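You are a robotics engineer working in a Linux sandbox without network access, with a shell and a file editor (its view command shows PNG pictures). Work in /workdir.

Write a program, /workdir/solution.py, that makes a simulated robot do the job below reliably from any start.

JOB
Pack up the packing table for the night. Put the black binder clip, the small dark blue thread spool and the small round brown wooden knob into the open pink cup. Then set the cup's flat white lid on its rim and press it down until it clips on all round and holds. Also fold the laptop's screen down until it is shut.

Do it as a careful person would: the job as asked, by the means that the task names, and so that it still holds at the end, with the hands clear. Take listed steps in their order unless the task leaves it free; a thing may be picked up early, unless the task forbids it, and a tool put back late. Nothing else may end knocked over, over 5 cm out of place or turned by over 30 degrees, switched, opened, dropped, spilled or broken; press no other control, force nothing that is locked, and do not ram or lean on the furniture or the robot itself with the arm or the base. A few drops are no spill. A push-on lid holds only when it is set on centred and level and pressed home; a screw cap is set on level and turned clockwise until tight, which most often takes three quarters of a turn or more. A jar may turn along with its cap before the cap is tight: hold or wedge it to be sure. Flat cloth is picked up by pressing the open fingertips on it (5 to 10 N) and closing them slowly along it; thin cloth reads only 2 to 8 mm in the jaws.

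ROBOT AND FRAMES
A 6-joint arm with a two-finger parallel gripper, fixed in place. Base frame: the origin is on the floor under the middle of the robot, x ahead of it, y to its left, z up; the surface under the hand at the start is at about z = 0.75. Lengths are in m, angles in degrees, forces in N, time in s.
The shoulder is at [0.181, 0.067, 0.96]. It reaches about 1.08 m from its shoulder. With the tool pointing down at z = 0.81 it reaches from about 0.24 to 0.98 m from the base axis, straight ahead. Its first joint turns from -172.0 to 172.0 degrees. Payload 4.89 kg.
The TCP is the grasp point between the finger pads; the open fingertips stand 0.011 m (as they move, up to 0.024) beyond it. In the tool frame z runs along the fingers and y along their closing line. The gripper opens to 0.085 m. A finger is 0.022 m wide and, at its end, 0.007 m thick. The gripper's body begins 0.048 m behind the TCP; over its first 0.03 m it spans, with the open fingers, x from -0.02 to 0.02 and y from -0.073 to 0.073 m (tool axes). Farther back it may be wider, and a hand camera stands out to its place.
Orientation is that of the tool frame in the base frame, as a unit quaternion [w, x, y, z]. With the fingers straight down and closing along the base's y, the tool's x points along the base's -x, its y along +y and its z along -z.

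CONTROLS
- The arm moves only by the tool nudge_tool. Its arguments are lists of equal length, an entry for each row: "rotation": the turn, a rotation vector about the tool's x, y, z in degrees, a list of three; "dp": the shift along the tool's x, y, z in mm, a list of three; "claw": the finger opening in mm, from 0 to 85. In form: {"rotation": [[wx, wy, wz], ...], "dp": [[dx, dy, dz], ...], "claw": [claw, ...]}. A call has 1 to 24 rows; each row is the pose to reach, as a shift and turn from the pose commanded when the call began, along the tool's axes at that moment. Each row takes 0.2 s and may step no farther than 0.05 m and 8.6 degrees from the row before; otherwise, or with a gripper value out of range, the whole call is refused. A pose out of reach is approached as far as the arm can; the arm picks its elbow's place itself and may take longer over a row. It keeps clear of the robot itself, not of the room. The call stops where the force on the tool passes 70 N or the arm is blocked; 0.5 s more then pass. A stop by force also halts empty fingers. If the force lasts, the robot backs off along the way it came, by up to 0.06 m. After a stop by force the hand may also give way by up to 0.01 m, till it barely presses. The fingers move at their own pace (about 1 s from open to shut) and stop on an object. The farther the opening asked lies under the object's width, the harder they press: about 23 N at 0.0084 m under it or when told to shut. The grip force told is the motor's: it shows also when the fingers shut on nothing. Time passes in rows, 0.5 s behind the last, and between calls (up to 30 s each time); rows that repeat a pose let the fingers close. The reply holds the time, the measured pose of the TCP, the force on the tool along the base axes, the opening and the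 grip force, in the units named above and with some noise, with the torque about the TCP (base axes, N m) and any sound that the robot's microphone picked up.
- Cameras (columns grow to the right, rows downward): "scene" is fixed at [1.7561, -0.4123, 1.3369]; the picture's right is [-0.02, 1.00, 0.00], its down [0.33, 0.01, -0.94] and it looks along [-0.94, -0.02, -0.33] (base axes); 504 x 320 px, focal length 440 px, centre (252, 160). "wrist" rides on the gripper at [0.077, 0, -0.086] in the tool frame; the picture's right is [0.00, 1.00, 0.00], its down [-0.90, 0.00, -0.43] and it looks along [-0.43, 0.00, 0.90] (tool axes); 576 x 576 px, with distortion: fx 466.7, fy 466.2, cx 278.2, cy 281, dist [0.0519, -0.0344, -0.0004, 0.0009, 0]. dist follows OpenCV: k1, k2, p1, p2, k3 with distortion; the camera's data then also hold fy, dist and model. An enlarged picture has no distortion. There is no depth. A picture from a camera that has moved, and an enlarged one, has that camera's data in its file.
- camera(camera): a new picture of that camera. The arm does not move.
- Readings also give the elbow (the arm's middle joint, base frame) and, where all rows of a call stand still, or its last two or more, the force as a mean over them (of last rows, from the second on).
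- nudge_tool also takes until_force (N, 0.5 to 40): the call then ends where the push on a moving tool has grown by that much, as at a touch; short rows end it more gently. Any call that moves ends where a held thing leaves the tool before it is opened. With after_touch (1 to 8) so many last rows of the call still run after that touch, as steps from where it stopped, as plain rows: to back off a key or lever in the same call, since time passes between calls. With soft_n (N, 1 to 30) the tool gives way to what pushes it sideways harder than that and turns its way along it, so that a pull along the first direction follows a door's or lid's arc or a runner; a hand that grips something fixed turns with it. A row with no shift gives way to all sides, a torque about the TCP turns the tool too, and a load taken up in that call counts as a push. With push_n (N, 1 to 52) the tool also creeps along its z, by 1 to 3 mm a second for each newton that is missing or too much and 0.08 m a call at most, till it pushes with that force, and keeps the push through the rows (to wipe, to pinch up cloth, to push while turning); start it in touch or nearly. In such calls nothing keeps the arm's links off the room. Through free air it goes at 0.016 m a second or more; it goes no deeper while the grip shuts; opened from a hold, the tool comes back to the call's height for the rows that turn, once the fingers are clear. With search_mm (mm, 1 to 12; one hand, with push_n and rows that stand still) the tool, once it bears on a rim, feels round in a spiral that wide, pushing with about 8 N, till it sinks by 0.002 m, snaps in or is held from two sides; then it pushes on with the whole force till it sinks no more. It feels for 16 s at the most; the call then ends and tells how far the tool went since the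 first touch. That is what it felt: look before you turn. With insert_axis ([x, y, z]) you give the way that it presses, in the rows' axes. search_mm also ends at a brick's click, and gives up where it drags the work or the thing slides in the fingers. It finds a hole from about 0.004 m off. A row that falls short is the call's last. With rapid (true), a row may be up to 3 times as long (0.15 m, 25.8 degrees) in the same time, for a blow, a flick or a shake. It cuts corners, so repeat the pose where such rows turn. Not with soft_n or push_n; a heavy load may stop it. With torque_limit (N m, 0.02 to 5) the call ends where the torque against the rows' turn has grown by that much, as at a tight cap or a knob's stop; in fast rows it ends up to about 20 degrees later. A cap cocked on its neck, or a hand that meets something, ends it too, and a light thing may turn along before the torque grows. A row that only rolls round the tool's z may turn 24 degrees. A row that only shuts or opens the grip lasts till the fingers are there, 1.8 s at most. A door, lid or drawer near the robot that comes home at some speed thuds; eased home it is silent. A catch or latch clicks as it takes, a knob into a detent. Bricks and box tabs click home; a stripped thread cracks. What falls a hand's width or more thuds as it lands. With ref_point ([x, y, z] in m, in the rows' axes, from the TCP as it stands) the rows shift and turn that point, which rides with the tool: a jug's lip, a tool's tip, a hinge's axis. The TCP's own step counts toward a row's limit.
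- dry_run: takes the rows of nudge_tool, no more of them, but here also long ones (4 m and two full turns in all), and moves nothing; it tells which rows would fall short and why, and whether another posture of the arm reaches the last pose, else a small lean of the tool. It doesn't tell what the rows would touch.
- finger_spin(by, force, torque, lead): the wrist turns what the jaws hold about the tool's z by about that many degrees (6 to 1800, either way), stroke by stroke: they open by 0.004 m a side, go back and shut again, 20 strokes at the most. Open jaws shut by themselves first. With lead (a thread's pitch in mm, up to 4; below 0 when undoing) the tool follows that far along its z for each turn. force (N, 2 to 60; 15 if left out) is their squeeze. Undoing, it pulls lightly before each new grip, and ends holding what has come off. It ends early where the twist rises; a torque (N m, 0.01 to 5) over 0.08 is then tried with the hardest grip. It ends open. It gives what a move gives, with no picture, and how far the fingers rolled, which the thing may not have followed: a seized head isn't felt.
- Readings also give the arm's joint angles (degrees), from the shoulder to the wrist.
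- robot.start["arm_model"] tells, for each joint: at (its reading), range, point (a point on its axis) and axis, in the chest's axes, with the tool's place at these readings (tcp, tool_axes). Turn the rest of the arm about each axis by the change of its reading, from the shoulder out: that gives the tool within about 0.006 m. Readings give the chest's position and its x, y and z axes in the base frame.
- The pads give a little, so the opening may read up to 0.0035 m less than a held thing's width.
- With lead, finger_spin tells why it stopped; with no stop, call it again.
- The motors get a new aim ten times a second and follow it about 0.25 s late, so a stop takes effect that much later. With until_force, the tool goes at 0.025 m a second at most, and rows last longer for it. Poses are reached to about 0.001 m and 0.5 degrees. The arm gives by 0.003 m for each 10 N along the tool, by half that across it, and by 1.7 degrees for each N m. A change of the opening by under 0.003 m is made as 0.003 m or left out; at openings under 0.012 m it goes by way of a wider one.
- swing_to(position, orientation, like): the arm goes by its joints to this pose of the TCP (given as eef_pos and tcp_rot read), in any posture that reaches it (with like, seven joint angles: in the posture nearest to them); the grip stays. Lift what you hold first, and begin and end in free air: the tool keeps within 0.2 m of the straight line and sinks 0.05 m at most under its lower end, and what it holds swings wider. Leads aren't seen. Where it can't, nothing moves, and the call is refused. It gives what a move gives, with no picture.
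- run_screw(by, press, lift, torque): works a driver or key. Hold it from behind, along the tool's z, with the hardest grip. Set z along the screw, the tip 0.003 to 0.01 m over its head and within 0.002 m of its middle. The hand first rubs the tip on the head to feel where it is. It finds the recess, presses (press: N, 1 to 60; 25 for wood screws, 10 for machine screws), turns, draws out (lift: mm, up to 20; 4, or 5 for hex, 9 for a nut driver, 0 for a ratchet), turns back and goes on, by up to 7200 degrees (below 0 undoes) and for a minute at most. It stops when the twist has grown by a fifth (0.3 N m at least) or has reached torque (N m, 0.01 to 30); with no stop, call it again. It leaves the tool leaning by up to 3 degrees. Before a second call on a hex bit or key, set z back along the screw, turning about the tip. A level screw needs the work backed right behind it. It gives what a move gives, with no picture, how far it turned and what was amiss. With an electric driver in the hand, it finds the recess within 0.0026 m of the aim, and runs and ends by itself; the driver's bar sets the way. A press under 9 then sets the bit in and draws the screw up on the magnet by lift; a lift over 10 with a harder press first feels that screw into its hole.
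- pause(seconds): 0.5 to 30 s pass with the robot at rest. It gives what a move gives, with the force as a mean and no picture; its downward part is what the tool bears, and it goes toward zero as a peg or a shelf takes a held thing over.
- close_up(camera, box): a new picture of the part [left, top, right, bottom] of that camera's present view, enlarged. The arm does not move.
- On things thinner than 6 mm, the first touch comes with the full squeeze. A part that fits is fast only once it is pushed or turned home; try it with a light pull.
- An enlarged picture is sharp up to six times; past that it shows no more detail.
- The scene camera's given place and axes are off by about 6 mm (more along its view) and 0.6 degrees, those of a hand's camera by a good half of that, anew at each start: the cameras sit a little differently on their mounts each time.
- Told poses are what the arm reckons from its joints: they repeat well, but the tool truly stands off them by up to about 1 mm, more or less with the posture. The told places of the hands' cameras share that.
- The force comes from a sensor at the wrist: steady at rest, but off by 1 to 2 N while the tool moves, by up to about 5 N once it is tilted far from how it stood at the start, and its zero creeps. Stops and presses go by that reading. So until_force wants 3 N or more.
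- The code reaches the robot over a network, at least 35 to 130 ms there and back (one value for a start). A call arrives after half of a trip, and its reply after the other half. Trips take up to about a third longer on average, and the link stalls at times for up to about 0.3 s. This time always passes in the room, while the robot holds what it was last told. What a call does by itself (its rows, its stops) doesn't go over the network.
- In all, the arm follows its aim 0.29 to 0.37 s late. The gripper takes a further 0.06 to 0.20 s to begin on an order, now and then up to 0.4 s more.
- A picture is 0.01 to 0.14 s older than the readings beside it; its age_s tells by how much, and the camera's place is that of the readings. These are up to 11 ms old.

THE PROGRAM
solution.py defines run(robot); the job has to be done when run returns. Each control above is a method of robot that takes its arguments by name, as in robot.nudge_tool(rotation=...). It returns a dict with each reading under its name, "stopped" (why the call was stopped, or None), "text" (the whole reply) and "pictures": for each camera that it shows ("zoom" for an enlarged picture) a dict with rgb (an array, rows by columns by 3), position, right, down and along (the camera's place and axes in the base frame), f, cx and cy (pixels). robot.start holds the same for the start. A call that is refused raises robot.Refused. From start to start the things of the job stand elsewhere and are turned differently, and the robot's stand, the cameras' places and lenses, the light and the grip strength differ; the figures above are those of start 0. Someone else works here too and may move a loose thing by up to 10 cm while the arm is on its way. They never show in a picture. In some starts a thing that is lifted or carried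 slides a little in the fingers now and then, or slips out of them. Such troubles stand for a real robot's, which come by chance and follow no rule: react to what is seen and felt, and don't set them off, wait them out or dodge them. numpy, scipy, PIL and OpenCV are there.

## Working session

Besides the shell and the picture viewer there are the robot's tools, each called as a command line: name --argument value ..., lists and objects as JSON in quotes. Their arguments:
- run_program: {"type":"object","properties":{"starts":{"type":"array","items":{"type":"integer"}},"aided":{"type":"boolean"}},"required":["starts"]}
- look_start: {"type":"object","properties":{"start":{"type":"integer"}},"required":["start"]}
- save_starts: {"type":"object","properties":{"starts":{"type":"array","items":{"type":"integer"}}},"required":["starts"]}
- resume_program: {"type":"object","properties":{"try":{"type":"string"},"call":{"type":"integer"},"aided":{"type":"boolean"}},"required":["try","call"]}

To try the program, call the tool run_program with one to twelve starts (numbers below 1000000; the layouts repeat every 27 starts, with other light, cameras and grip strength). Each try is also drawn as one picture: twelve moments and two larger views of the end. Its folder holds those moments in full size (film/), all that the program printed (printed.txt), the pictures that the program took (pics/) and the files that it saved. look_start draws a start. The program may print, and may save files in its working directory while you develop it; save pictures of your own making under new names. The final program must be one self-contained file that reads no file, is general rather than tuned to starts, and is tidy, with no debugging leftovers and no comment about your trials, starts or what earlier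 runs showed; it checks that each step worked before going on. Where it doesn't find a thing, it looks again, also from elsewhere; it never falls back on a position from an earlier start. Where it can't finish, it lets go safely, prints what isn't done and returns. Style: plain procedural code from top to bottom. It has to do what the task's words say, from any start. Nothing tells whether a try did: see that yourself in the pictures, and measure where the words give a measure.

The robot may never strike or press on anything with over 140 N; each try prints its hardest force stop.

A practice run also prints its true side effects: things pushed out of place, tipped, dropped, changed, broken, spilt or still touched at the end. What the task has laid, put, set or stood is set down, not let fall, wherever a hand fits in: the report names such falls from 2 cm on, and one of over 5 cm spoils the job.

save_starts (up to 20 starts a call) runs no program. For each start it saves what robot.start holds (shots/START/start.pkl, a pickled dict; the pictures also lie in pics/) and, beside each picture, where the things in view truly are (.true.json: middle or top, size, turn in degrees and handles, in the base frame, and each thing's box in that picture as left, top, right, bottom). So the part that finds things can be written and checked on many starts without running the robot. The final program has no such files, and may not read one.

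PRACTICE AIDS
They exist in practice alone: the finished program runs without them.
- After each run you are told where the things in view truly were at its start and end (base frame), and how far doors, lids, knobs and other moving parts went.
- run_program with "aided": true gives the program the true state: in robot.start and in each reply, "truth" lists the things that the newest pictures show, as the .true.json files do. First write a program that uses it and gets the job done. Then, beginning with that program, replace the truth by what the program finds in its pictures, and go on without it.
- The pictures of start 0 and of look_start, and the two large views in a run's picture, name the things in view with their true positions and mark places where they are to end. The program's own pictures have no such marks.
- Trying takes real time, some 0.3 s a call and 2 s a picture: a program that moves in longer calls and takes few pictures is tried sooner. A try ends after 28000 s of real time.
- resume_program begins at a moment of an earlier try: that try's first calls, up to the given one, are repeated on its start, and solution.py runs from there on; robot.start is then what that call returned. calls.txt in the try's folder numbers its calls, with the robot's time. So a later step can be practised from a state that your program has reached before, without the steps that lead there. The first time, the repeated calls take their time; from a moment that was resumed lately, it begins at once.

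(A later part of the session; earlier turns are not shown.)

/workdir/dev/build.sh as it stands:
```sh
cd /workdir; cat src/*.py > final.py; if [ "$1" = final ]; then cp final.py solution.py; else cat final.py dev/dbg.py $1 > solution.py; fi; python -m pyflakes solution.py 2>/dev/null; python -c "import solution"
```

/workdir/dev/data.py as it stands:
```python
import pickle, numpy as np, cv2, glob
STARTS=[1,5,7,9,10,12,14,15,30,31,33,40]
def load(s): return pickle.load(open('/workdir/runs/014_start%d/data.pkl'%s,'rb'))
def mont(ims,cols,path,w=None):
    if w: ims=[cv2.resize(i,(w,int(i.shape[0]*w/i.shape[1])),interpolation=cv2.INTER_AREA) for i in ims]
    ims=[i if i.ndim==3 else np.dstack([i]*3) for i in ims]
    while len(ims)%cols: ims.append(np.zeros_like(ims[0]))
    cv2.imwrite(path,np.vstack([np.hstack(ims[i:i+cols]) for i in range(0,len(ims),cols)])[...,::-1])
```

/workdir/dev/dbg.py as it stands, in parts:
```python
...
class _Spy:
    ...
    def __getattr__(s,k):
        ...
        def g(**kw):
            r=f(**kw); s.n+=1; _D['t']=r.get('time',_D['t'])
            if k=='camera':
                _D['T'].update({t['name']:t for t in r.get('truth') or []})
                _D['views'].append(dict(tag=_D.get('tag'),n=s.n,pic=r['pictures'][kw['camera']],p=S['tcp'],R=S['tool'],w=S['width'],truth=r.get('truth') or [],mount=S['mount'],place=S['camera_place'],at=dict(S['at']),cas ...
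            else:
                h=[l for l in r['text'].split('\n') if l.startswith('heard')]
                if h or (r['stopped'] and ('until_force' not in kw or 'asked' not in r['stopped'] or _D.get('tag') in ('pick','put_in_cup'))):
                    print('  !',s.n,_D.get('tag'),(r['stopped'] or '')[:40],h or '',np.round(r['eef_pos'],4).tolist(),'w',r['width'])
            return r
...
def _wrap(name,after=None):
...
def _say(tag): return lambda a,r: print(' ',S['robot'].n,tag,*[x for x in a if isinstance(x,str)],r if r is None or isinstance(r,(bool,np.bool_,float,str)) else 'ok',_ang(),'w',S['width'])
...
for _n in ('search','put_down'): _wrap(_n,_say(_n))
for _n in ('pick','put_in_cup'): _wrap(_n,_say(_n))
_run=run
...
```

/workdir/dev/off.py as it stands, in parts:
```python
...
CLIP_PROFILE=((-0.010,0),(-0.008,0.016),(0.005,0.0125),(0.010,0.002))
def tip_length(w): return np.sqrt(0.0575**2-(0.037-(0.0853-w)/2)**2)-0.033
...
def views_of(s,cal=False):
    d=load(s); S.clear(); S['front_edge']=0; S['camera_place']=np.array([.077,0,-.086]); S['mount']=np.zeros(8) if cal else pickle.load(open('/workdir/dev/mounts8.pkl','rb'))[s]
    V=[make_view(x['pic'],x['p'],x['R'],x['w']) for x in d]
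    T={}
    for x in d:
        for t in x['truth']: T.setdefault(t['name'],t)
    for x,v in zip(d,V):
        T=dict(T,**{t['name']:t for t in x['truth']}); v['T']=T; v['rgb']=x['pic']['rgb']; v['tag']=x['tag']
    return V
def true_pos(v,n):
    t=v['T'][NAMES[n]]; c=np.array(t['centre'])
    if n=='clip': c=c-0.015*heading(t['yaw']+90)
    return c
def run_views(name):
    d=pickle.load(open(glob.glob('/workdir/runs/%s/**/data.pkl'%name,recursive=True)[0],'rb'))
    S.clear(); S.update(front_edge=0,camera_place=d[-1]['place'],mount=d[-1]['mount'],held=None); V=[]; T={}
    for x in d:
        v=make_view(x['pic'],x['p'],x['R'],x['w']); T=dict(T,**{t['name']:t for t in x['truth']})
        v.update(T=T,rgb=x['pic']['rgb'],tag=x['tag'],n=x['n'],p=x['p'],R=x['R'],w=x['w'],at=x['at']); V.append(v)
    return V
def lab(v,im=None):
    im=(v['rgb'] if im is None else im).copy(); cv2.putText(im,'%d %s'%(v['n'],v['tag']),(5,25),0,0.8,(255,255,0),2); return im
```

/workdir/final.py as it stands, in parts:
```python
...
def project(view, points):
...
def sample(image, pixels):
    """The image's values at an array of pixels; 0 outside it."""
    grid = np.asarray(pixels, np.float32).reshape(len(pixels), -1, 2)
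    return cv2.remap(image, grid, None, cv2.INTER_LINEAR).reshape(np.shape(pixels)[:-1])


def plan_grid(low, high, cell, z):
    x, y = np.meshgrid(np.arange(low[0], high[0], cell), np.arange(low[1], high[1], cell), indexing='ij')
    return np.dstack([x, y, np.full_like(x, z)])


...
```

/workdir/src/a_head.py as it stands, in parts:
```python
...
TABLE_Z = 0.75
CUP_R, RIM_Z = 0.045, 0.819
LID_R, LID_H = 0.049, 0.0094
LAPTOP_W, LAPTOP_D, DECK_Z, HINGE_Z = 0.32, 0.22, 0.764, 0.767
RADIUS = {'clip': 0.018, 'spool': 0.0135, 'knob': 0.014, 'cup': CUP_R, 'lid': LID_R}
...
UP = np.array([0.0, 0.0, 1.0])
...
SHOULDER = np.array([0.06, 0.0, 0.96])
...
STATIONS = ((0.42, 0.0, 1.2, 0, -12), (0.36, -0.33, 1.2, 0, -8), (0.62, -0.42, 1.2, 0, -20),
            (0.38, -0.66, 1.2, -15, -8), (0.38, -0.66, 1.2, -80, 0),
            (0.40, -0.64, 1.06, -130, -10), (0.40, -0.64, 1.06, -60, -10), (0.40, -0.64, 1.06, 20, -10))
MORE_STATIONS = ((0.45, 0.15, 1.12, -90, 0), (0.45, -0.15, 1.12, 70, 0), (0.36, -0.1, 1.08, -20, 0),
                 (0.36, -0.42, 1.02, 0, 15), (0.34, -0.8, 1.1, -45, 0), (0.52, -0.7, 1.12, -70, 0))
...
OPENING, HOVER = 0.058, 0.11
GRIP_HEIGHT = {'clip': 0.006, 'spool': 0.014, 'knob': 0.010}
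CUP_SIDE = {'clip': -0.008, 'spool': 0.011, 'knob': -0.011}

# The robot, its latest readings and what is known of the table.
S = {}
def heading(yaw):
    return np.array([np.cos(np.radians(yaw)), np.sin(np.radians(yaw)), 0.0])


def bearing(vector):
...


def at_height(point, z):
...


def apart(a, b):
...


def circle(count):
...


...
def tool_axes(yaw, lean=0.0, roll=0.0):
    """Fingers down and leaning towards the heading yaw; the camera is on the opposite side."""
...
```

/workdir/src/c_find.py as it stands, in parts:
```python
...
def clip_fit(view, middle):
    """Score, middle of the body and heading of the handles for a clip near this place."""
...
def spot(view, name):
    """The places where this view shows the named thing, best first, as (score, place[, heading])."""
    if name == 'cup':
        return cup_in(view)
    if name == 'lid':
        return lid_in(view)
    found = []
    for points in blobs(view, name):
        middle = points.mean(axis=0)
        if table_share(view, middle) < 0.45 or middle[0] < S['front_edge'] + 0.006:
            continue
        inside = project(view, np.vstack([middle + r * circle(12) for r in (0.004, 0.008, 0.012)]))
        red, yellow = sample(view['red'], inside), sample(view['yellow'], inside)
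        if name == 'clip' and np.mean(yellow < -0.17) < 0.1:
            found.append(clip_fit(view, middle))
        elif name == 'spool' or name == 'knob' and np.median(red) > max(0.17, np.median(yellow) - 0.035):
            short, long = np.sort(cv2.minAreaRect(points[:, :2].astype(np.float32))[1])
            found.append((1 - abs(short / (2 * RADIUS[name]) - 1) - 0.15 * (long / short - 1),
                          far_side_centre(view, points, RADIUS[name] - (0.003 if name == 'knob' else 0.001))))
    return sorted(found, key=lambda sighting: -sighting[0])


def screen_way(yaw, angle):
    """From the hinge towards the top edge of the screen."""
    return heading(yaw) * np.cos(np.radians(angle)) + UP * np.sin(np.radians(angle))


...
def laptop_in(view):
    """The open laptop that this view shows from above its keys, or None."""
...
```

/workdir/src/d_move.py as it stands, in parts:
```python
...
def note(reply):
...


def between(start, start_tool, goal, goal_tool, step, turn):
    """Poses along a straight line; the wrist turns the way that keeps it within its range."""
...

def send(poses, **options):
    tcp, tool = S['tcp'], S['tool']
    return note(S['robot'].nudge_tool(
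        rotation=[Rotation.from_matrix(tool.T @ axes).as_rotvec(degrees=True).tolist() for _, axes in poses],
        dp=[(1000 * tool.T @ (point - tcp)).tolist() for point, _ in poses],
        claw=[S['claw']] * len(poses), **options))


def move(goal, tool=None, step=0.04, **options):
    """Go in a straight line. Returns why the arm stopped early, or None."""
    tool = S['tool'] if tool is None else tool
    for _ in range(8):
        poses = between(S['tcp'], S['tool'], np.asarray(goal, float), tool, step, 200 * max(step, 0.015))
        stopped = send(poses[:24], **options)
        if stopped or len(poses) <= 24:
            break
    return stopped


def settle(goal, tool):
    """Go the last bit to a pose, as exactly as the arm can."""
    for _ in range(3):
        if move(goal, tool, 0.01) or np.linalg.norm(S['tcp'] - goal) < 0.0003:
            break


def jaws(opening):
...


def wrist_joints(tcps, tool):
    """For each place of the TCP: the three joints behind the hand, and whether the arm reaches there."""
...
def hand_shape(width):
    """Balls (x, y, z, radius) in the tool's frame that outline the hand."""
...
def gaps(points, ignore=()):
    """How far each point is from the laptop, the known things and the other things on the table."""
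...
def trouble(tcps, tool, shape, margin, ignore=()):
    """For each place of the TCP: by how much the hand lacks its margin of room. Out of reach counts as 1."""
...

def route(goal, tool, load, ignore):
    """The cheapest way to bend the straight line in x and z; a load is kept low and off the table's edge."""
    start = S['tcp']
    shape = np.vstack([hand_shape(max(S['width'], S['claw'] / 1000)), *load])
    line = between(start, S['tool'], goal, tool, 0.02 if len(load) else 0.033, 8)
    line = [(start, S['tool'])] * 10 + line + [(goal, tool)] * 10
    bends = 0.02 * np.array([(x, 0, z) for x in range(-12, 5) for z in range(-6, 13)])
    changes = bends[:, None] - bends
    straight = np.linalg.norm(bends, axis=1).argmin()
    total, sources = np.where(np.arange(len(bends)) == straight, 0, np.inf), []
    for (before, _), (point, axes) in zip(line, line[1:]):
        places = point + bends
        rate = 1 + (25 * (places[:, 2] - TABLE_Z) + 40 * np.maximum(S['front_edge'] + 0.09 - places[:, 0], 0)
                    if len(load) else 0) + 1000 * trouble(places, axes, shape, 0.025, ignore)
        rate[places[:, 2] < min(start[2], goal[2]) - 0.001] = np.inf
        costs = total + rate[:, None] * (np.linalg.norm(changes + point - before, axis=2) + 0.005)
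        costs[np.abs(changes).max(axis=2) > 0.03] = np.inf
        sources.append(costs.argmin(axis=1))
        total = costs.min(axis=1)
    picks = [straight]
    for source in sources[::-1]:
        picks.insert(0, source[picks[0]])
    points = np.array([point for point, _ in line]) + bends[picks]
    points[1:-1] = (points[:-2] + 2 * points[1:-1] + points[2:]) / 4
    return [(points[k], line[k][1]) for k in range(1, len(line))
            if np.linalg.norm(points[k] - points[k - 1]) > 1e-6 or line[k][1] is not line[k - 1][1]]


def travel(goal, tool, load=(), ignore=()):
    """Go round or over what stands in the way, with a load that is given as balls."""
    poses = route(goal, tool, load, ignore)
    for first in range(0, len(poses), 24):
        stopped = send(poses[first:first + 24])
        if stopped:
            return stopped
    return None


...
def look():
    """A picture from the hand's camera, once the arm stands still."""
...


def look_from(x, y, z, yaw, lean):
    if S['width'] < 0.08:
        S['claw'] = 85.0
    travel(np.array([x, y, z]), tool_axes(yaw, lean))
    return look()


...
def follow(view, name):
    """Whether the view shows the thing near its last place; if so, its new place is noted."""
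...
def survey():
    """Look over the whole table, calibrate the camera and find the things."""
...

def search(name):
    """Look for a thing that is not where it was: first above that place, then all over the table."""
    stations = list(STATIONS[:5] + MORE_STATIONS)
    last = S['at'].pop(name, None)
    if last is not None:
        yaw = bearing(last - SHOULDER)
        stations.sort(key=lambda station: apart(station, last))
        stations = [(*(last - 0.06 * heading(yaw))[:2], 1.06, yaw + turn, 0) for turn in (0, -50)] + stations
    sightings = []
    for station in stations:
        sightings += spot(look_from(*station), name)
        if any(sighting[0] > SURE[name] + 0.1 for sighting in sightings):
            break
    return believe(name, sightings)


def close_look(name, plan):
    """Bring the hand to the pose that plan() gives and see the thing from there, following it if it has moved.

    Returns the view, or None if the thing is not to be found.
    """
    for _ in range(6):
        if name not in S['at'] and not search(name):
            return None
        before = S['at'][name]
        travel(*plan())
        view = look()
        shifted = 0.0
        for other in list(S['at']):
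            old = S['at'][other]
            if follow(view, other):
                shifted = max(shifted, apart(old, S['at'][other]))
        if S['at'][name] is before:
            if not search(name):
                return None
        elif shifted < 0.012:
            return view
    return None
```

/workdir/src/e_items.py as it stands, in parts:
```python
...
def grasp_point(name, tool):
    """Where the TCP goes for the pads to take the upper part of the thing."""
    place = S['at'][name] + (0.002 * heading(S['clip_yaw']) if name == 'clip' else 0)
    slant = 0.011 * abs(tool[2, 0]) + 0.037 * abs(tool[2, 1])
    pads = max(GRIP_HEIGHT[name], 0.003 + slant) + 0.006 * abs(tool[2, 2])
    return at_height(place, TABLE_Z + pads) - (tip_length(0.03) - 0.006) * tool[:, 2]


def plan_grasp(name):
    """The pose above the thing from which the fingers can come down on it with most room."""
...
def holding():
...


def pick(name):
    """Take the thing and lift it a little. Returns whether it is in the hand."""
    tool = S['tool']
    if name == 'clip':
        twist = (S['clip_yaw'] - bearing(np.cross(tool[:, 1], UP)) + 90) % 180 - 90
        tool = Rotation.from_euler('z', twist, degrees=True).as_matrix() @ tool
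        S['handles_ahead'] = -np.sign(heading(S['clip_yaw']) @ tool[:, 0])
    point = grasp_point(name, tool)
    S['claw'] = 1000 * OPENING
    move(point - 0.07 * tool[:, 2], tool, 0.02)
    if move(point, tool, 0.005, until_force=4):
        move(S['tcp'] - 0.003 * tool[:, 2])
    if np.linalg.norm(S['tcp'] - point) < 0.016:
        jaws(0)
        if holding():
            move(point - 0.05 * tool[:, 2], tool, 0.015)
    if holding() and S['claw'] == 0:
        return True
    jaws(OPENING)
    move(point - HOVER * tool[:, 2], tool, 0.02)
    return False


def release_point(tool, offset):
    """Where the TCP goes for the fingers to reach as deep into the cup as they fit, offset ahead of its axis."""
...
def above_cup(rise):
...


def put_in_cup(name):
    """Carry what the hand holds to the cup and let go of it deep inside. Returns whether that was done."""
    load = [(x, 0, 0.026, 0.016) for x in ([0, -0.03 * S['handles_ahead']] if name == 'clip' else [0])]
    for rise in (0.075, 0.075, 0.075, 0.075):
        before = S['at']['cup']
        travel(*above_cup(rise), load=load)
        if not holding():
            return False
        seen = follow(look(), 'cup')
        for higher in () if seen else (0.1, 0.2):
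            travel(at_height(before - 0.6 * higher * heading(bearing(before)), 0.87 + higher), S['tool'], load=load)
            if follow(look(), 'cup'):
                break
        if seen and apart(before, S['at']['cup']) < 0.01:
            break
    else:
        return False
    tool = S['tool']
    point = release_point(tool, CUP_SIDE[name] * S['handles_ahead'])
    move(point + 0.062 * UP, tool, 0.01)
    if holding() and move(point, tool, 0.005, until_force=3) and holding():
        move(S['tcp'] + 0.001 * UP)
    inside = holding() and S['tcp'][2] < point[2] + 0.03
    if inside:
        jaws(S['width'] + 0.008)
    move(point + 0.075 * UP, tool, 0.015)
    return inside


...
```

```bash
cd /workdir && python - <<'E'
p='src/d_move.py'; s=open(p).read()
s=s.replace('''        rate = 1 + (25 * (places[:, 2] - TABLE_Z) + 40 * np.maximum(S['front_edge'] + 0.09 - places[:, 0], 0)
                    if len(load) else 0) + 1000 * trouble(places, axes, shape, 0.025, ignore)
''','''        rate = 1 + 1000 * trouble(places, axes, shape, 0.025) + (carrying_risk(places) if len(load) else 0)
''')
s=s.replace('''def route(goal, tool, load, ignore):
    """The cheapest way to bend the straight line in x and z; a load is kept low and off the table's edge."""
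''','''def carrying_risk(places):
    """A load goes low and away from the table's edge, but above the rim wherever the cup may stand by now."""
    near_cup = np.linalg.norm((places - S['at']['cup'])[:, :2], axis=1) < 0.15 if 'cup' in S['at'] else False
    return (25 * (places[:, 2] - TABLE_Z) + 40 * np.maximum(S['front_edge'] + 0.09 - places[:, 0], 0)
            + 200 * near_cup * np.maximum(RIM_Z + 0.05 - places[:, 2], 0))


def route(goal, tool, load):
    """Poses along the straight line, bent in x and z in the cheapest way that leaves the hand room."""
''')
s=s.replace("def travel(goal, tool, load=(), ignore=()):","def travel(goal, tool, load=()):").replace("route(goal, tool, load, ignore)","route(goal, tool, load)")
s=s.replace('''    poses = route(goal, tool, load)
    for first in range(0, len(poses), 24):
        stopped = send(poses[first:first + 24])
        if stopped:
            return stopped
    return None
''','''    return send(route(goal, tool, load))
''')
a=s.index('def send('); b=s.index('def settle')
s=s[:a]+'''def send(poses, **options):
    """Go through the poses. Returns why the arm stopped early, or None."""
    for first in range(0, len(poses), 24):
        tcp, tool, rows = S['tcp'], S['tool'], poses[first:first + 24]
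        stopped = note(S['robot'].nudge_tool(
            rotation=[Rotation.from_matrix(tool.T @ axes).as_rotvec(degrees=True).tolist() for _, axes in rows],
            dp=[(1000 * tool.T @ (point - tcp)).tolist() for point, _ in rows],
            claw=[S['claw']] * len(rows), **options))
        if stopped:
            return stopped
    return None


def move(goal, tool=None, step=0.04, **options):
    """Go in a straight line, by this step a row."""
    tool = S['tool'] if tool is None else tool
    return send(between(S['tcp'], S['tool'], np.asarray(goal, float), tool, step, 200 * max(step, 0.015)), **options)


'''+s[b:]
s=s.replace('''def search(name):
    """Look for a thing that is not where it was: first above that place, then all over the table."""
    stations = list(STATIONS[:5] + MORE_STATIONS)
    last = S['at'].pop(name, None)
''','''def search(name, last=None):
    """Look for a thing that is not where it was: first above its last place, then all over the table."""
    stations = list(MORE_STATIONS + STATIONS[:5])
    last = S['at'].pop(name, last)
''')
open(p,'w').write(s)

p='src/c_find.py'; s=open(p).read()
s=s.replace('''            found.append(clip_fit(view, middle))
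''','''            score, place, yaw = clip_fit(view, middle)
            black = np.percentile(sample(view['bright'], inside), 30) < -1.4
            tumbled = name in S['fallen'] and black and gaps(place[None], RADIUS)[0] > 0.005
            found.append((score + 0.4 * tumbled, place, yaw))
''')
s=s.replace('''def screen_way(yaw''','''def shows_in_cup(view, name):
    """Whether the named thing is seen inside the cup's rim."""
    rim = project(view, at_height(S['at']['cup'], RIM_Z) + (CUP_R - 0.004) * circle(32))
    inside = cv2.fillConvexPoly(np.zeros_like(view['open']), rim.astype(np.int32), 1)
    red, yellow = view['red'], view['yellow']
    mask = {'clip': (np.abs(red) < 0.2) & (np.abs(yellow) < 0.17),
            'spool': (red < 0.1) & (yellow < -0.2),
            'knob': (red > 0.12) & (red < 0.5) & (yellow > 0.05)}[name]
    patch = cv2.morphologyEx(inside & view['open'] & mask, cv2.MORPH_OPEN, np.ones((7, 7), np.uint8))
    return patch.sum() > 0.015 * inside.sum()


def screen_way(yaw''')
open(p,'w').write(s)

p='src/e_items.py'; s=open(p).read()
s=s.replace("pads = max(GRIP_HEIGHT[name], 0.003 + slant)","pads = max(0.006 if name in S['fallen'] else GRIP_HEIGHT[name], 0.003 + slant)")
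s=s.replace("move(point - 0.05 * tool[:, 2], tool, 0.015)","move(point - 0.03 * tool[:, 2], tool, 0.015)")
a=s.index('def put_in_cup')
s=s[:a]+'''def carry_to_cup(load):
    """Bring the load above the cup. Returns whether it is there and the cup is seen below it."""
    for _ in range(3):
        before = S['at']['cup']
        travel(*above_cup(0.075), load)
        if not holding():
            return False
        if follow(look(), 'cup') and apart(before, S['at']['cup']) < 0.01:
            return holding()
        if S['at']['cup'] is before:
            move(S['tcp'] + 0.04 * UP + 0.07 * heading(bearing(S['tool'][:, 0])), None, 0.02)
            if not holding() or not follow(look(), 'cup'):
                return False
    return False


def release_in_cup(name):
    """Lower what the hand holds into the cup and let go of it where it lies well under the rim."""
    tool = S['tool']
    side = CUP_SIDE[name] * S['handles_ahead']
    for offset in (side, -side, 0):
        point = release_point(tool, offset)
        move(point + 0.062 * UP, tool, 0.01)
        if holding() and move(point, tool, 0.005, until_force=3) and holding():
            move(S['tcp'] + 0.001 * UP)
        if holding() and S['tcp'][2] < point[2] + 0.017:
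            jaws(S['width'] + 0.008)
        move(point + 0.07 * UP, tool, 0.015)
        if S['claw'] > 0 or not holding():
            return


def put_down(load):
    """Set what the hand holds on the nearest free spot of the table."""
    tool, shape = S['tool'], np.vstack([hand_shape(0.085), *load])
    spots = plan_grid(S['tcp'] - 0.3, S['tcp'] + 0.3, 0.02, TABLE_Z + 0.04).reshape(-1, 3)
    spots = spots[spots[:, 0] > S['front_edge'] + 0.08]
    spot = spots[np.argmin(10 * trouble(spots, tool, shape, 0.07) + np.linalg.norm(spots - S['tcp'], axis=1))]
    travel(spot + 0.03 * UP, tool, load)
    move(at_height(spot, TABLE_Z), tool, 0.004, until_force=3)
    jaws(min(S['width'] + 0.02, 0.085))
    move(spot + 0.08 * UP, tool, 0.02)


def lies_in_cup(name):
    view = close_look('cup', lambda: above_cup(0.14))
    return view is not None and shows_in_cup(view, name)


def pack(name):
    """Put the thing into the cup. Returns whether it is seen there."""
    for _ in range(8):
        if 'cup' not in S['at'] and not search('cup') or close_look(name, lambda: plan_grasp(name)) is None:
            break
        if not pick(name):
            continue
        del S['at'][name]
        load = [(x, 0, 0.026, 0.016) for x in ([0, -0.03 * S['handles_ahead']] if name == 'clip' else [0])]
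        if carry_to_cup(load):
            release_in_cup(name)
        if S['claw'] == 0 and holding():
            put_down(load)
            S['at'][name] = at_height(S['tcp'], TABLE_Z)
            search('cup')
            continue
        last = S['tcp']
        move(last - 0.04 * S['tool'][:, 2])
        S['fallen'].add(name)
        if apart(last, S['at']['cup']) < 0.1 and lies_in_cup(name):
            return True
        if not search(name, last):
            break
    return 'cup' in S['at'] and lies_in_cup(name)


'''
open(p,'w').write(s)
p='src/d_move.py'; s=open(p).read()
s=s.replace('''        before = S['at'][name]
        travel(*plan())
''','''        before = S['at'][name]
        S['claw'] = 85.0
        travel(*plan())
''')
s=s.replace('''    if S['width'] < 0.08:
        S['claw'] = 85.0
''','''    S['claw'] = 85.0
''')
open(p,'w').write(s)
E
cat > src/f_lid.py <<'E'
# ----------------------------------------------------------------- the lid

def ahead_of(tool):
    """The level direction in which the tool leans, away from its camera."""
    return heading(bearing(-tool[:, 0]))


def lid_grip_point(tool, short, centre):
    """Where the TCP goes for the fingers' front corners to stand this much short of the lid's middle."""
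    corner = centre - short * ahead_of(tool) + (0.0012 + 0.022 * abs(tool[2, 0])) * UP
    return corner - tool @ [-0.011, 0, 0.011]


def seat_point(tool):
    return lid_grip_point(tool, 0.0226, at_height(S['at']['cup'], RIM_Z))


def plan_seat(leans=(8, 12, 16, 20, 24)):
    """Yaw and lean of the most upright tool that can set the lid on the cup."""
    outward = bearing(S['at']['cup'] - SHOULDER)

    def cost(option):
        tool = tool_axes(*option)
        way = seat_point(tool) + np.outer([0, 0.03], UP)
        return (1000 * trouble(way, tool, hand_shape(0.085), 0.02, ['cup', 'lid']).sum()
                + option[1] + 0.05 * abs(option[0] - outward))

    return min(product(outward + np.arange(-60, 61, 10), leans), key=cost)


def plan_lid_grip(twist):
    """The pose above the lid from which the fingers can take it by its edge, with room for it to slide."""
    seat_yaw, lean = plan_seat()

    def cost(yaw):
        tool = tool_axes(yaw, lean)
        way = [lid_grip_point(tool, short, S['at']['lid']) + rise * UP
               for short, rise in ((0.019, 0), (0.032, 0), (0.032, 0.05), (0.032, HOVER))]
        front = S['at']['lid'] + 0.025 * heading(yaw) + LID_R * circle(16)
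        return (1000 * trouble(way, tool, hand_shape(0.085), 0.018, ['lid']).sum()
                + 500 * max(0.005 - gaps(front, ['lid']).min(), 0) + 0.05 * abs(yaw - seat_yaw)
                + 500 * max(S['front_edge'] + LID_R + 0.03 - front[:, 0].mean(), 0) * (abs(yaw) > 90))

    tool = tool_axes(min(np.arange(-146.25, 70, 22.5) + twist, key=cost), lean)
    return lid_grip_point(tool, 0.03, S['at']['lid']) + HOVER * UP, tool


def holding_lid():
    return S['claw'] < 85 and S['width'] > 0.0815


def let_go_of_lid():
    jaws(0.085)
    move(S['tcp'] - 0.008 * ahead_of(S['tool']), None, 0.004)
    move(S['tcp'] + 0.06 * UP, None, 0.02)


def pick_lid():
    """The lid is wider than the jaws: slide them on to its near side and pinch it there."""
    tool = S['tool']
    start = lid_grip_point(tool, 0.03, S['at']['lid'])
    move(start + 0.016 * UP, tool, 0.02)
    if not move(start + 0.003 * UP, tool, 0.004, until_force=4):
        settle(start, tool)
        move(lid_grip_point(tool, 0.019, S['at']['lid']), tool, 0.002)
        jaws(0.077)
        if holding_lid():
            S['lid_held'] = tool.T @ (at_height(S['tcp'] + LID_AHEAD * ahead_of(tool), TABLE_Z) - S['tcp'])
            look()
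            move(S['tcp'] + 0.02 * UP, tool, 0.01)
    if not holding_lid():
        let_go_of_lid()
    return holding_lid()


def seat_lid():
    """Carry the lid over the cup and lower it on to the rim."""
    lean = np.degrees(np.arcsin(abs(S['tool'][2, 0])))
    tool = tool_axes(*plan_seat([lean]))
    load = [(*(S['lid_held'] + tool.T @ point), 0.005) for point in (LID_R - 0.005) * circle(12) + 0.005 * UP]
    cup = at_height(S['at']['cup'], RIM_Z)
    last = S['at'].pop('lid')
    seat = cup - tool @ S['lid_held']
    travel(seat + 0.125 * heading(bearing(last - cup)) + 0.012 * UP, tool, load)
    if holding_lid():
        look()
        move(seat + 0.012 * UP, tool, 0.025)
    if holding_lid():
        settle(seat + 0.004 * UP, tool)
        look()
    if holding_lid():
        move(seat - 0.008 * UP, tool, 0.001, until_force=3)
        print('sunk', seat[2] - S['tcp'][2])
        look()
    S['at']['lid'] = at_height(S['tcp'] + tool @ S['lid_held'], TABLE_Z)
    let_go_of_lid()


def press_tool():
    """The most upright tool whose shut fingers reach all round the cup's rim."""
    outward = bearing(S['at']['cup'] - SHOULDER)

    def cost(option):
        tool = tool_axes(*option)
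        way = at_height(S['at']['cup'], RIM_Z) + 0.02 * heading(outward) + np.outer([0.02, 0.06], UP)
        return (1000 * trouble(way, tool, hand_shape(0), 0.02, ['cup', 'lid']).sum()
                + option[1] + 0.05 * abs(option[0] - outward))

    return tool_axes(*min(product(outward + np.arange(-60, 61, 15), range(0, 41, 4)), key=cost))


def press_lid():
    """Press the lid's middle with the shut fingers. Returns whether it clipped on."""
    tool = press_tool()
    tips = tool @ [0.011 * min(abs(tool[2, 0]) / 0.05, 1), 0, tip_length(0)]
    top = at_height(S['at']['cup'], RIM_Z + LID_H) - tips
    S['claw'] = 0.0
    move(top + 0.02 * UP, tool, 0.02)
    jaws(0)
    free = S['force'][2]
    move(top - 0.014 * UP, tool, 0.002, until_force=4)
    print('touch', (S['tcp'] + tips)[2], S['force'][2] - free)
    snapped = 'snap' in S['text']
    for _ in range(14):
        if snapped or S['force'][2] - free > 50:
            break
        send([(S['tcp'] - 0.002 * UP, S['tool'])])
        snapped = 'snap' in S['text']
    print('pressed', (S['tcp'] + tips)[2], S['force'][2] - free)
    move(top + 0.04 * UP, tool, 0.015)
    return snapped


def above_seat():
    tool = tool_axes(*plan_seat())
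    return seat_point(tool) + 0.05 * UP, tool


def close_cup():
    for attempt in range(6):
        if close_look('cup', above_seat) is None:
            return False
        if close_look('lid', lambda: plan_lid_grip((0, 0, 7.5, -7.5)[attempt % 4])) is None:
            return False
        if pick_lid():
            seat_lid()
            travel(*above_seat())
            look()
            done = press_lid()
            S['claw'] = 85.0
            travel(*above_seat())
            look()
            return done
    return False


E
cat > src/g_laptop.py <<'E'
# -------------------------------------------------------------- the laptop

def pinch_pose(angle, radius):
    """The fingers across the screen's top edge, their tips this far from the hinge."""
    way, side = screen_way(S['laptop'][2], angle), heading(S['laptop'][2] + 90)
    tool = np.column_stack([side, np.cross(side, way), -way])
    tool = tool @ Rotation.from_euler('y', -PINCH_SLANT, degrees=True).as_matrix()
    return at_height(S['laptop'], HINGE_Z) + 0.03 * side + radius * way - tip_length(0.006) * tool[:, 2], tool


def swing_screen():
    """Pinch the screen's edge and turn it about its hinge as far as the arm reaches. Returns its angle."""
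    angle = S['laptop'][3]
    S['claw'] = 45.0
    travel(*pinch_pose(angle, 0.27))
    move(*pinch_pose(angle, 0.185), 0.01, until_force=6)
    jaws(0)
    if 0.003 < S['width'] < 0.012:
        poses = []
        while angle > 45:
            point, tool = pinch_pose(angle - 2, 0.185)
            if not wrist_joints(np.array([point, point + 0.05 * UP]), tool)[1].all():
                break
            poses.append((point, tool))
            angle -= 2
        send(poses)
    jaws(0.04)
    move(S['tcp'] + 0.05 * UP - 0.0 * S['tool'][:, 2], None, 0.01)
    return angle


def push_screen(angle):
    yaw = S['laptop'][2]
    tool = tool_axes(yaw, 15)

    def pushing(angle, radius):
        return (at_height(S['laptop'], HINGE_Z) + 0.03 * heading(yaw + 90) + radius * screen_way(yaw, angle)
                - tip_length(0) * tool[:, 2])

    S['claw'] = 0.0
    move(pushing(angle + 15, 0.27), tool)
    move(pushing(angle + 15, 0.2), tool, 0.02)
    send([(pushing(a, 0.17 + 0.03 * a / (angle + 15)), tool) for a in np.arange(angle + 12, 7, -3)])
    move(pushing(-3, 0.17), tool, 0.002, until_force=15)
    print('laptop end', S['tcp'], S['force'])
    move(S['tcp'] + 0.1 * UP)


def shut_laptop():
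    S['laptop'] = laptop_in(look_from(*STATIONS[2]))
    angle = swing_screen()
    print('swung to', angle)
    push_screen(angle)
    S['laptop'] = None
    look_from(*STATIONS[2])
    return True


E
cat > src/z_run.py <<'E'
def run(robot):
    S.clear()
    S.update(robot=robot, claw=85.0, mount=np.zeros(8), at={}, fallen=set(), laptop=None,
             room=np.ones((1, 1)), handles_ahead=1)
    note(robot.start)
    S['camera_place'] = S['tool'].T @ (np.array(robot.start['pictures']['wrist']['position']) - S['tcp'])
    survey()
    for name in ('clip', 'spool', 'knob'):
        print(name, pack(name))
    print('lid', close_cup())
    print('laptop', shut_laptop())
E
cat >> src/a_head.py <<'E'
E
python - <<'E'
p='/workdir/src/a_head.py'; s=open(p).read()
s=s.replace("# The robot, its latest","""# How far the held lid's middle lies ahead of the TCP, and the hand's slant on the screen's edge.
LID_AHEAD, PINCH_SLANT = 0.0355, 25

# The robot, its latest""")
open(p,'w').write(s)
E
cat > dev/t16.py <<'E'
from off import *
for lap in ((0.674,-0.372,12,128),(0.674,-0.423,12,128),(0.624,-0.473,12,128),(0.574,-0.473,12,128)):
  S['laptop']=np.array(lap)
  for sl in (-25,0,15,25,35):
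    import off; off.PINCH_SLANT=sl
    ok=[a for a in range(128,20,-2) if wrist_joints(pinch_pose(a,0.185)[0][None],pinch_pose(a,0.185)[1])[1][0]]
    R=pinch_pose(128,0.185)[1]
    print(lap,sl,min(ok),R[:,2],np.linalg.det(R))
E
python dev/t16.py
```

```text
(0.674, -0.372, 12, 128) -25 76 [ 0.46  0.53 -0.71] 1.0000000000000004
(0.674, -0.372, 12, 128) 0 62 [ 0.6   0.13 -0.79] 1.0000000000000004
(0.674, -0.372, 12, 128) 15 54 [ 0.64 -0.13 -0.76] 1.0000000000000002
(0.674, -0.372, 12, 128) 25 48 [ 0.63 -0.3  -0.71] 1.0000000000000007
(0.674, -0.372, 12, 128) 35 40 [ 0.61 -0.46 -0.65] 1.0000000000000004
(0.674, -0.423, 12, 128) -25 80 [ 0.46  0.53 -0.71] 1.0000000000000004
(0.674, -0.423, 12, 128) 0 66 [ 0.6   0.13 -0.79] 1.0000000000000004
(0.674, -0.423, 12, 128) 15 56 [ 0.64 -0.13 -0.76] 1.0000000000000002
(0.674, -0.423, 12, 128) 25 48 [ 0.63 -0.3  -0.71] 1.0000000000000007
(0.674, -0.423, 12, 128) 35 40 [ 0.61 -0.46 -0.65] 1.0000000000000004
(0.624, -0.473, 12, 128) -25 78 [ 0.46  0.53 -0.71] 1.0000000000000004
(0.624, -0.473, 12, 128) 0 62 [ 0.6   0.13 -0.79] 1.0000000000000004
(0.624, -0.473, 12, 128) 15 50 [ 0.64 -0.13 -0.76] 1.0000000000000002
(0.624, -0.473, 12, 128) 25 40 [ 0.63 -0.3  -0.71] 1.0000000000000007
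(0.624, -0.473, 12, 128) 35 30 [ 0.61 -0.46 -0.65] 1.0000000000000004
(0.574, -0.473, 12, 128) -25 70 [ 0.46  0.53 -0.71] 1.0000000000000004
(0.574, -0.473, 12, 128) 0 52 [ 0.6   0.13 -0.79] 1.0000000000000004
(0.574, -0.473, 12, 128) 15 40 [ 0.64 -0.13 -0.76] 1.0000000000000002
(0.574, -0.473, 12, 128) 25 30 [ 0.63 -0.3  -0.71] 1.0000000000000007
(0.574, -0.473, 12, 128) 35 22 [ 0.61 -0.46 -0.65] 1.0000000000000004
```

```bash
cd /workdir && python - <<'E'
p='src/g_laptop.py'; s=open(p).read()
a=s.index("    if 0.003 < S['width'] < 0.012:"); b=s.index("def push_screen")
s=s[:a]+'''    if 0.003 < S['width'] < 0.012:
        poses = []
        while angle > 50:
            way_out, tool = pinch_pose(angle - 2, 0.24)
            if not wrist_joints(way_out[None], tool)[1][0]:
                break
            angle -= 2
            poses.append(pinch_pose(angle, 0.185))
        send(poses)
    jaws(0.04)
    move(*pinch_pose(angle, 0.24), 0.015)
    move(*pinch_pose(max(angle, 85), 0.27), 0.025)
    return angle


'''+s[b:]
open(p,'w').write(s)

p='dev/dbg.py'; s=open(p).read()
s=s.replace("for _n in ('pick','put_in_cup'): _wrap(_n,_say(_n))","""for _n in ('pick','release_in_cup','pick_lid','press_lid','swing_screen'): _wrap(_n,_say(_n))
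for _n in ('carry_to_cup','seat_lid','push_screen','close_cup'): _wrap(_n)""")
s=s.replace("('pick','put_in_cup')","('pick','release_in_cup','pick_lid','swing_screen')")
s=s.replace("cast=S.get('cast')))","cast=S.get('cast'),held=S.get('lid_held')))")
open(p,'w').write(s)
p='dev/off.py'; s=open(p).read()
s=s.replace("S.clear(); S['front_edge']=0;","S.clear(); S['fallen']=set(); S['front_edge']=0;").replace("held=None)","fallen=set())").replace("at=x['at'])","at=x['at'],held=x.get('held'))")
open(p,'w').write(s)
E
sh dev/build.sh
```

```text
(no output)
```

run_program --starts '[0,1,4,12]' --aided true

```text
start 0: the program ran to its end; ended at 268 s after 158 calls; force stops 0; side effects: none; picture: runs/016_start0/film.png
truly, at the start (base frame, m): binder clip middle [0.376, -0.229, 0.758], turned -110.0 degrees; dessert cup middle [0.513, -0.846, 0.785], turned 92.0 degrees; thread spool middle [0.485, -0.159, 0.765], turned 65.0 degrees; drawer knob middle [0.52, -0.728, 0.762], turned 84.0 degrees; laptop lid middle [0.557, -0.437, 0.853], turned to 128.0 degrees (shut 0.0, open 135.0)
truly, at the end (base frame, m): dessert cup middle [0.513, -0.846, 0.785], turned 93.0 degrees; laptop lid middle [0.739, -0.399, 0.768], turned to -0.0 degrees (shut 0.0, open 135.0)
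truly, parts that move: laptop lid turns from 0 (shut) to 135 (open) degrees: 128 at the start, -0 to 128 on the way, -0 at the end; snap press lever turns from 0 (shut) to 55 (open) degrees: -0 at the start, -0 to -0 on the way, -0 at the end; tag punch lever turns from 0 (shut) to 48 (open) degrees: -0 at the start, -0 to -0 on the way, -0 at the end; snap press ram slides from 0 (shut) to 60 (open) mm: -0 at the start, -0 to -0 on the way, -0 at the end
found clip:14 spool:1 knob:1 cup:2 lid:1 True
  31 pick clip True [-20, 0, 0] w 0.032
  39 release_in_cup clip None [-62, 20, 0] w 0.04
clip True
  50 pick spool True [-15, 0, 0] w 0.0264
  64 release_in_cup spool None [-62, 20, 0] w 0.0344
spool True
  75 pick knob True [-60, 0, 0] w 0.0268
  88 release_in_cup knob None [-62, 20, 0] w 0.0348
knob True
  106 pick_lid True [-56, 8, 0] w 0.0853
sunk 0.0036285591759641633
touch 0.8243767883178833 1.2
  ! 134 press_lid  ['heard: snap'] [0.5139, -0.8475, 0.8491] w 0.0
pressed 0.8225767883178833 18.799999999999997
  135 press_lid True [-62, 20, 0] w 0.0
lid True
  150 swing_screen 49.257932385305196 [-76, 25, -6] w 0.04
swung to 49.257932385305196
laptop end [ 0.7791 -0.3599  0.7979] [-1.  -0.4  0.4]
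laptop True
t 268.2 cpu 17 calls 158 pics 31

start 1: the program ran to its end; ended at 287 s after 165 calls; force stops 0; side effects: none; picture: runs/016_start1/film.png
truly, at the start (base frame, m): binder clip middle [0.504, -0.077, 0.758], turned -174.0 degrees; dessert cup middle [0.532, -0.802, 0.785], turned 97.0 degrees; thread spool middle [0.476, -0.469, 0.765], turned -106.0 degrees; drawer knob middle [0.324, -0.892, 0.762], turned 29.0 degrees; laptop lid middle [0.557, -0.487, 0.853], turned to 128.0 degrees (shut 0.0, open 135.0)
truly, at the end (base frame, m): dessert cup middle [0.532, -0.802, 0.785], turned 96.0 degrees; laptop lid middle [0.765, -0.44, 0.768], turned to -0.0 degrees (shut 0.0, open 135.0)
truly, parts that move: laptop lid turns from 0 (shut) to 135 (open) degrees: 128 at the start, -0 to 128 on the way, -0 at the end; snap press lever turns from 0 (shut) to 55 (open) degrees: -0 at the start, -0 to -0 on the way, -0 at the end; snap press ram slides from 0 (shut) to 60 (open) mm: -0 at the start, -0 to -0 on the way, -0 at the end; tag punch lever turns from 0 (shut) to 48 (open) degrees: -0 at the start, -0 to -0 on the way, -0 at the end; badge die tray slides from 0 (shut) to 80 (open) mm: 0 at the start, 0 to 0 on the way, 0 at the end; badge press ram slides from 0 (shut) to 60 (open) mm: -0 at the start, -0 to -0 on the way, -0 at the end
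found clip:14 spool:1 knob:2 cup:1 lid:2 True
  32 pick clip False [-84, 0, 0] w 0.0588
  42 pick clip True [-96, 0, 0] w 0.032
  50 release_in_cup clip None [-59, 14, 0] w 0.0408
clip True
  61 pick spool True [-30, 30, 0] w 0.026
  68 release_in_cup spool None [-59, 14, 0] w 0.0341
spool True
  79 pick knob True [-75, 10, 0] w 0.0272
  86 release_in_cup knob None [-60, 14, 0] w 0.0356
knob True
  106 pick_lid True [-56, 8, 0] w 0.0848
sunk -0.0002709812507887266
touch 0.8269205347790864 1.0999999999999999
pressed 0.8261205347790864 43.1
  142 press_lid False [-60, 11, 0] w 0.0
lid False
  157 swing_screen 49.656487270543735 [-76, 25, -6] w 0.0404
swung to 49.656487270543735
laptop end [ 0.7818 -0.4086  0.7976] [ 0.4 -0.1  3.1]
laptop True
t 287.1 cpu 17 calls 165 pics 29

start 4: the program ran to its end; ended at 268 s after 171 calls; force stops 0; side effects: none; picture: runs/016_start4/film.png
truly, at the start (base frame, m): binder clip middle [0.484, -0.171, 0.758], turned 46.0 degrees; dessert cup middle [0.557, -0.838, 0.785], turned 92.0 degrees; thread spool middle [0.367, -0.462, 0.765], turned -61.0 degrees; drawer knob middle [0.538, -0.715, 0.762], turned -150.0 degrees; laptop lid middle [0.557, -0.487, 0.853], turned to 128.0 degrees (shut 0.0, open 135.0)
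truly, at the end (base frame, m): dessert cup middle [0.557, -0.838, 0.785], turned 92.0 degrees; laptop lid middle [0.739, -0.448, 0.768], turned to -0.0 degrees (shut 0.0, open 135.0)
truly, parts that move: laptop lid turns from 0 (shut) to 135 (open) degrees: 128 at the start, -0 to 128 on the way, -0 at the end; snap press lever turns from 0 (shut) to 55 (open) degrees: -0 at the start, -0 to -0 on the way, -0 at the end; tag punch lever turns from 0 (shut) to 48 (open) degrees: -0 at the start, -0 to -0 on the way, -0 at the end; snap press ram slides from 0 (shut) to 60 (open) mm: -0 at the start, -0 to -0 on the way, -0 at the end
found clip:16 spool:1 knob:1 cup:0 lid:0 True
  31 pick clip True [-44, 0, 0] w 0.032
  39 release_in_cup clip None [-45, 24, 1] w 0.0407
clip True
  50 pick spool True [-60, 0, 0] w 0.0269
  57 release_in_cup spool None [-44, 24, 0] w 0.0347
spool True
  68 pick knob True [45, 10, 0] w 0.0269
  81 release_in_cup knob None [-44, 24, 0] w 0.0352
knob True
  ! 101 pick_lid stopped in row 3: the held thing left th  [0.4019, -0.7035, 0.7844] w 0.0768
  104 pick_lid False [-56, 12, 0] w 0.0849
  120 pick_lid True [-56, 12, 0] w 0.0849
sunk 0.00019998168280388473
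touch 0.825498236601486 0.6000000000000001
  ! 147 press_lid  ['heard: snap'] [0.557, -0.8381, 0.8486] w 0.0
pressed 0.8219982366014861 12.700000000000001
  148 press_lid True [-59, 23, 0] w 0.0
lid True
  163 swing_screen 49.30405056756794 [-75, 25, -6] w 0.04
swung to 49.30405056756794
laptop end [ 0.7791 -0.4093  0.7972] [2.2 0.5 4.2]
laptop True
t 268.1 cpu 18 calls 171 pics 32

start 12: the program ran to its end; ended at 272 s after 154 calls; force stops 0; side effects: none; picture: runs/016_start12/film.png
truly, at the start (base frame, m): binder clip middle [0.411, -0.094, 0.758], turned 87.0 degrees; dessert cup middle [0.396, -0.89, 0.785], turned -148.0 degrees; thread spool middle [0.533, -0.146, 0.765], turned -115.0 degrees; drawer knob middle [0.276, -0.951, 0.762], turned -123.0 degrees; laptop lid middle [0.507, -0.487, 0.853], turned to 128.0 degrees (shut 0.0, open 135.0); snap press lever middle [0.751, 0.07, 1.1], turned to -0.0 degrees (shut 0.0, open 55.0); swing tag middle [0.6, -0.19, 0.75], turned -85.0 degrees; tag punch lever middle [0.829, -0.12, 0.886], turned to -0.0 degrees (shut 0.0, open 48.0); swing tag middle [0.6, -0.128, 0.75], turned -91.0 degrees; swing tag middle [0.6, -0.066, 0.75], turned -92.0 degrees; snap press ram middle [0.78, 0.07, 0.888], slid to -0.0 (shut 0.0, open 0.06); snap stud middle [0.613, 0.043, 0.755], turned 180.0 degrees; snap stud middle [0.647, 0.043, 0.755], turned 180.0 degrees
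truly, at the end (base frame, m): dessert cup middle [0.396, -0.89, 0.785], turned -148.0 degrees; laptop lid middle [0.686, -0.448, 0.768], turned to -0.0 degrees (shut 0.0, open 135.0); laptop middle [0.684, -0.449, 0.757], turned 102.0 degrees
truly, parts that move: laptop lid turns from 0 (shut) to 135 (open) degrees: 128 at the start, -0 to 128 on the way, -0 at the end; snap press lever turns from 0 (shut) to 55 (open) degrees: -0 at the start, -0 to -0 on the way, -0 at the end; tag punch lever turns from 0 (shut) to 48 (open) degrees: -0 at the start, -0 to -0 on the way, -0 at the end; snap press ram slides from 0 (shut) to 60 (open) mm: -0 at the start, -0 to -0 on the way, -0 at the end; badge press lever turns from 0 (shut) to 55 (open) degrees: -0 at the start, -0 to -0 on the way, -0 at the end; badge die tray slides from 0 (shut) to 80 (open) mm: 0 at the start, 0 to 0 on the way, 0 at the end
found clip:15 spool:2 knob:1 cup:1 lid:1 True
  32 pick clip False [-4, 0, 0] w 0.0584
  42 pick clip True [-20, 0, 0] w 0.032
  50 release_in_cup clip None [-70, 18, 0] w 0.0408
clip True
  62 pick spool True [-15, 0, 0] w 0.0264
  70 release_in_cup spool None [-69, 18, 0] w 0.0348
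spool True
  81 pick knob True [-75, 20, 0] w 0.0272
  88 release_in_cup knob None [-70, 18, 0] w 0.0352
knob True
  106 pick_lid True [-79, 8, 0] w 0.0848
  ! 107 seat_lid stopped in row 9: the held thing left th  [0.3632, -0.7333, 0.8447] w 0.0744
touch 0.8139767883178833 -0.09999999999999998
pressed 0.7886767883178833 5.4
  131 press_lid False [-69, 20, 0] w 0.0
lid False
  146 swing_screen 49.11888043770314 [-75, 25, -6] w 0.04
swung to 49.11888043770314
laptop end [ 0.7284 -0.4101  0.7975] [-0.2  0.3  1.2]
laptop True
t 271.7 cpu 17 calls 154 pics 26
```

```bash
cd /workdir && sed -n 27,44p runs/016_start1/calls.txt | cut -c1-200; cat > dev/t13.py <<'E'
from off import *
ims=[]
for r in ('016_start1','016_start12'):
  V=run_views(r)
  for v in V[8:10]:
    t=v['T']['binder clip']; print(v['n'],t['centre'],t['yaw'],t['tilt'],true_pos(v,'clip'),spot(v,'clip')[:2])
    im=lab(v)
    for sc,p,yaw in spot(v,'clip')[:1]:
        body=np.array([(x,y,z) for y in (-0.016,0.016) for x,z in CLIP_PROFILE])
        c=cv2.convexHull(project(v,p+Rotation.from_euler('z',yaw,degrees=True).apply(body)).astype(np.int32)); cv2.polylines(im,[c],True,(255,0,0))
    ims.append(im[100:400,130:430])
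mont(ims,4,'/workdir/m.png',450)
E
python dev/t13.py
```

```text
27 49.8 s camera
28 51.4 s nudge_tool
29 55.0 s nudge_tool
30 56.8 s nudge_tool
31 58.6 s nudge_tool
32 60.6 s nudge_tool
33 62.8 s nudge_tool
34 63.8 s nudge_tool
35 63.9 s camera
36 66.3 s nudge_tool
37 67.3 s nudge_tool
38 67.4 s camera
39 69.2 s nudge_tool
40 72.8 s nudge_tool
41 74.4 s nudge_tool
42 75.8 s nudge_tool
43 82.4 s nudge_tool
44 87.4 s nudge_tool
27 [0.504, -0.077, 0.758] -174.0 0 [ 0.5  -0.06  0.76] [(np.float32(1.025368), array([ 0.5 , -0.06,  0.75]), 276), (np.float32(0.9912646), array([ 0.5 , -0.07,  0.75]), 276)]
35 [0.548, 0.002, 0.758] 172.0 0 [0.55 0.02 0.76] [(np.float32(1.0908761), array([0.55, 0.02, 0.75]), 264), (np.float32(0.752259), array([0.55, 0.01, 0.75]), 264)]
27 [0.411, -0.094, 0.758] 87.0 0 [ 0.43 -0.09  0.76] [(np.float32(1.1988758), array([ 0.43, -0.1 ,  0.75]), 176), (np.float32(0.8340158), array([ 0.42, -0.09,  0.75]), 176)]
35 [0.402, -0.18, 0.758] 69.0 0 [ 0.42 -0.19  0.76] [(np.float32(1.1437204), array([ 0.42, -0.19,  0.75]), 160)]
```

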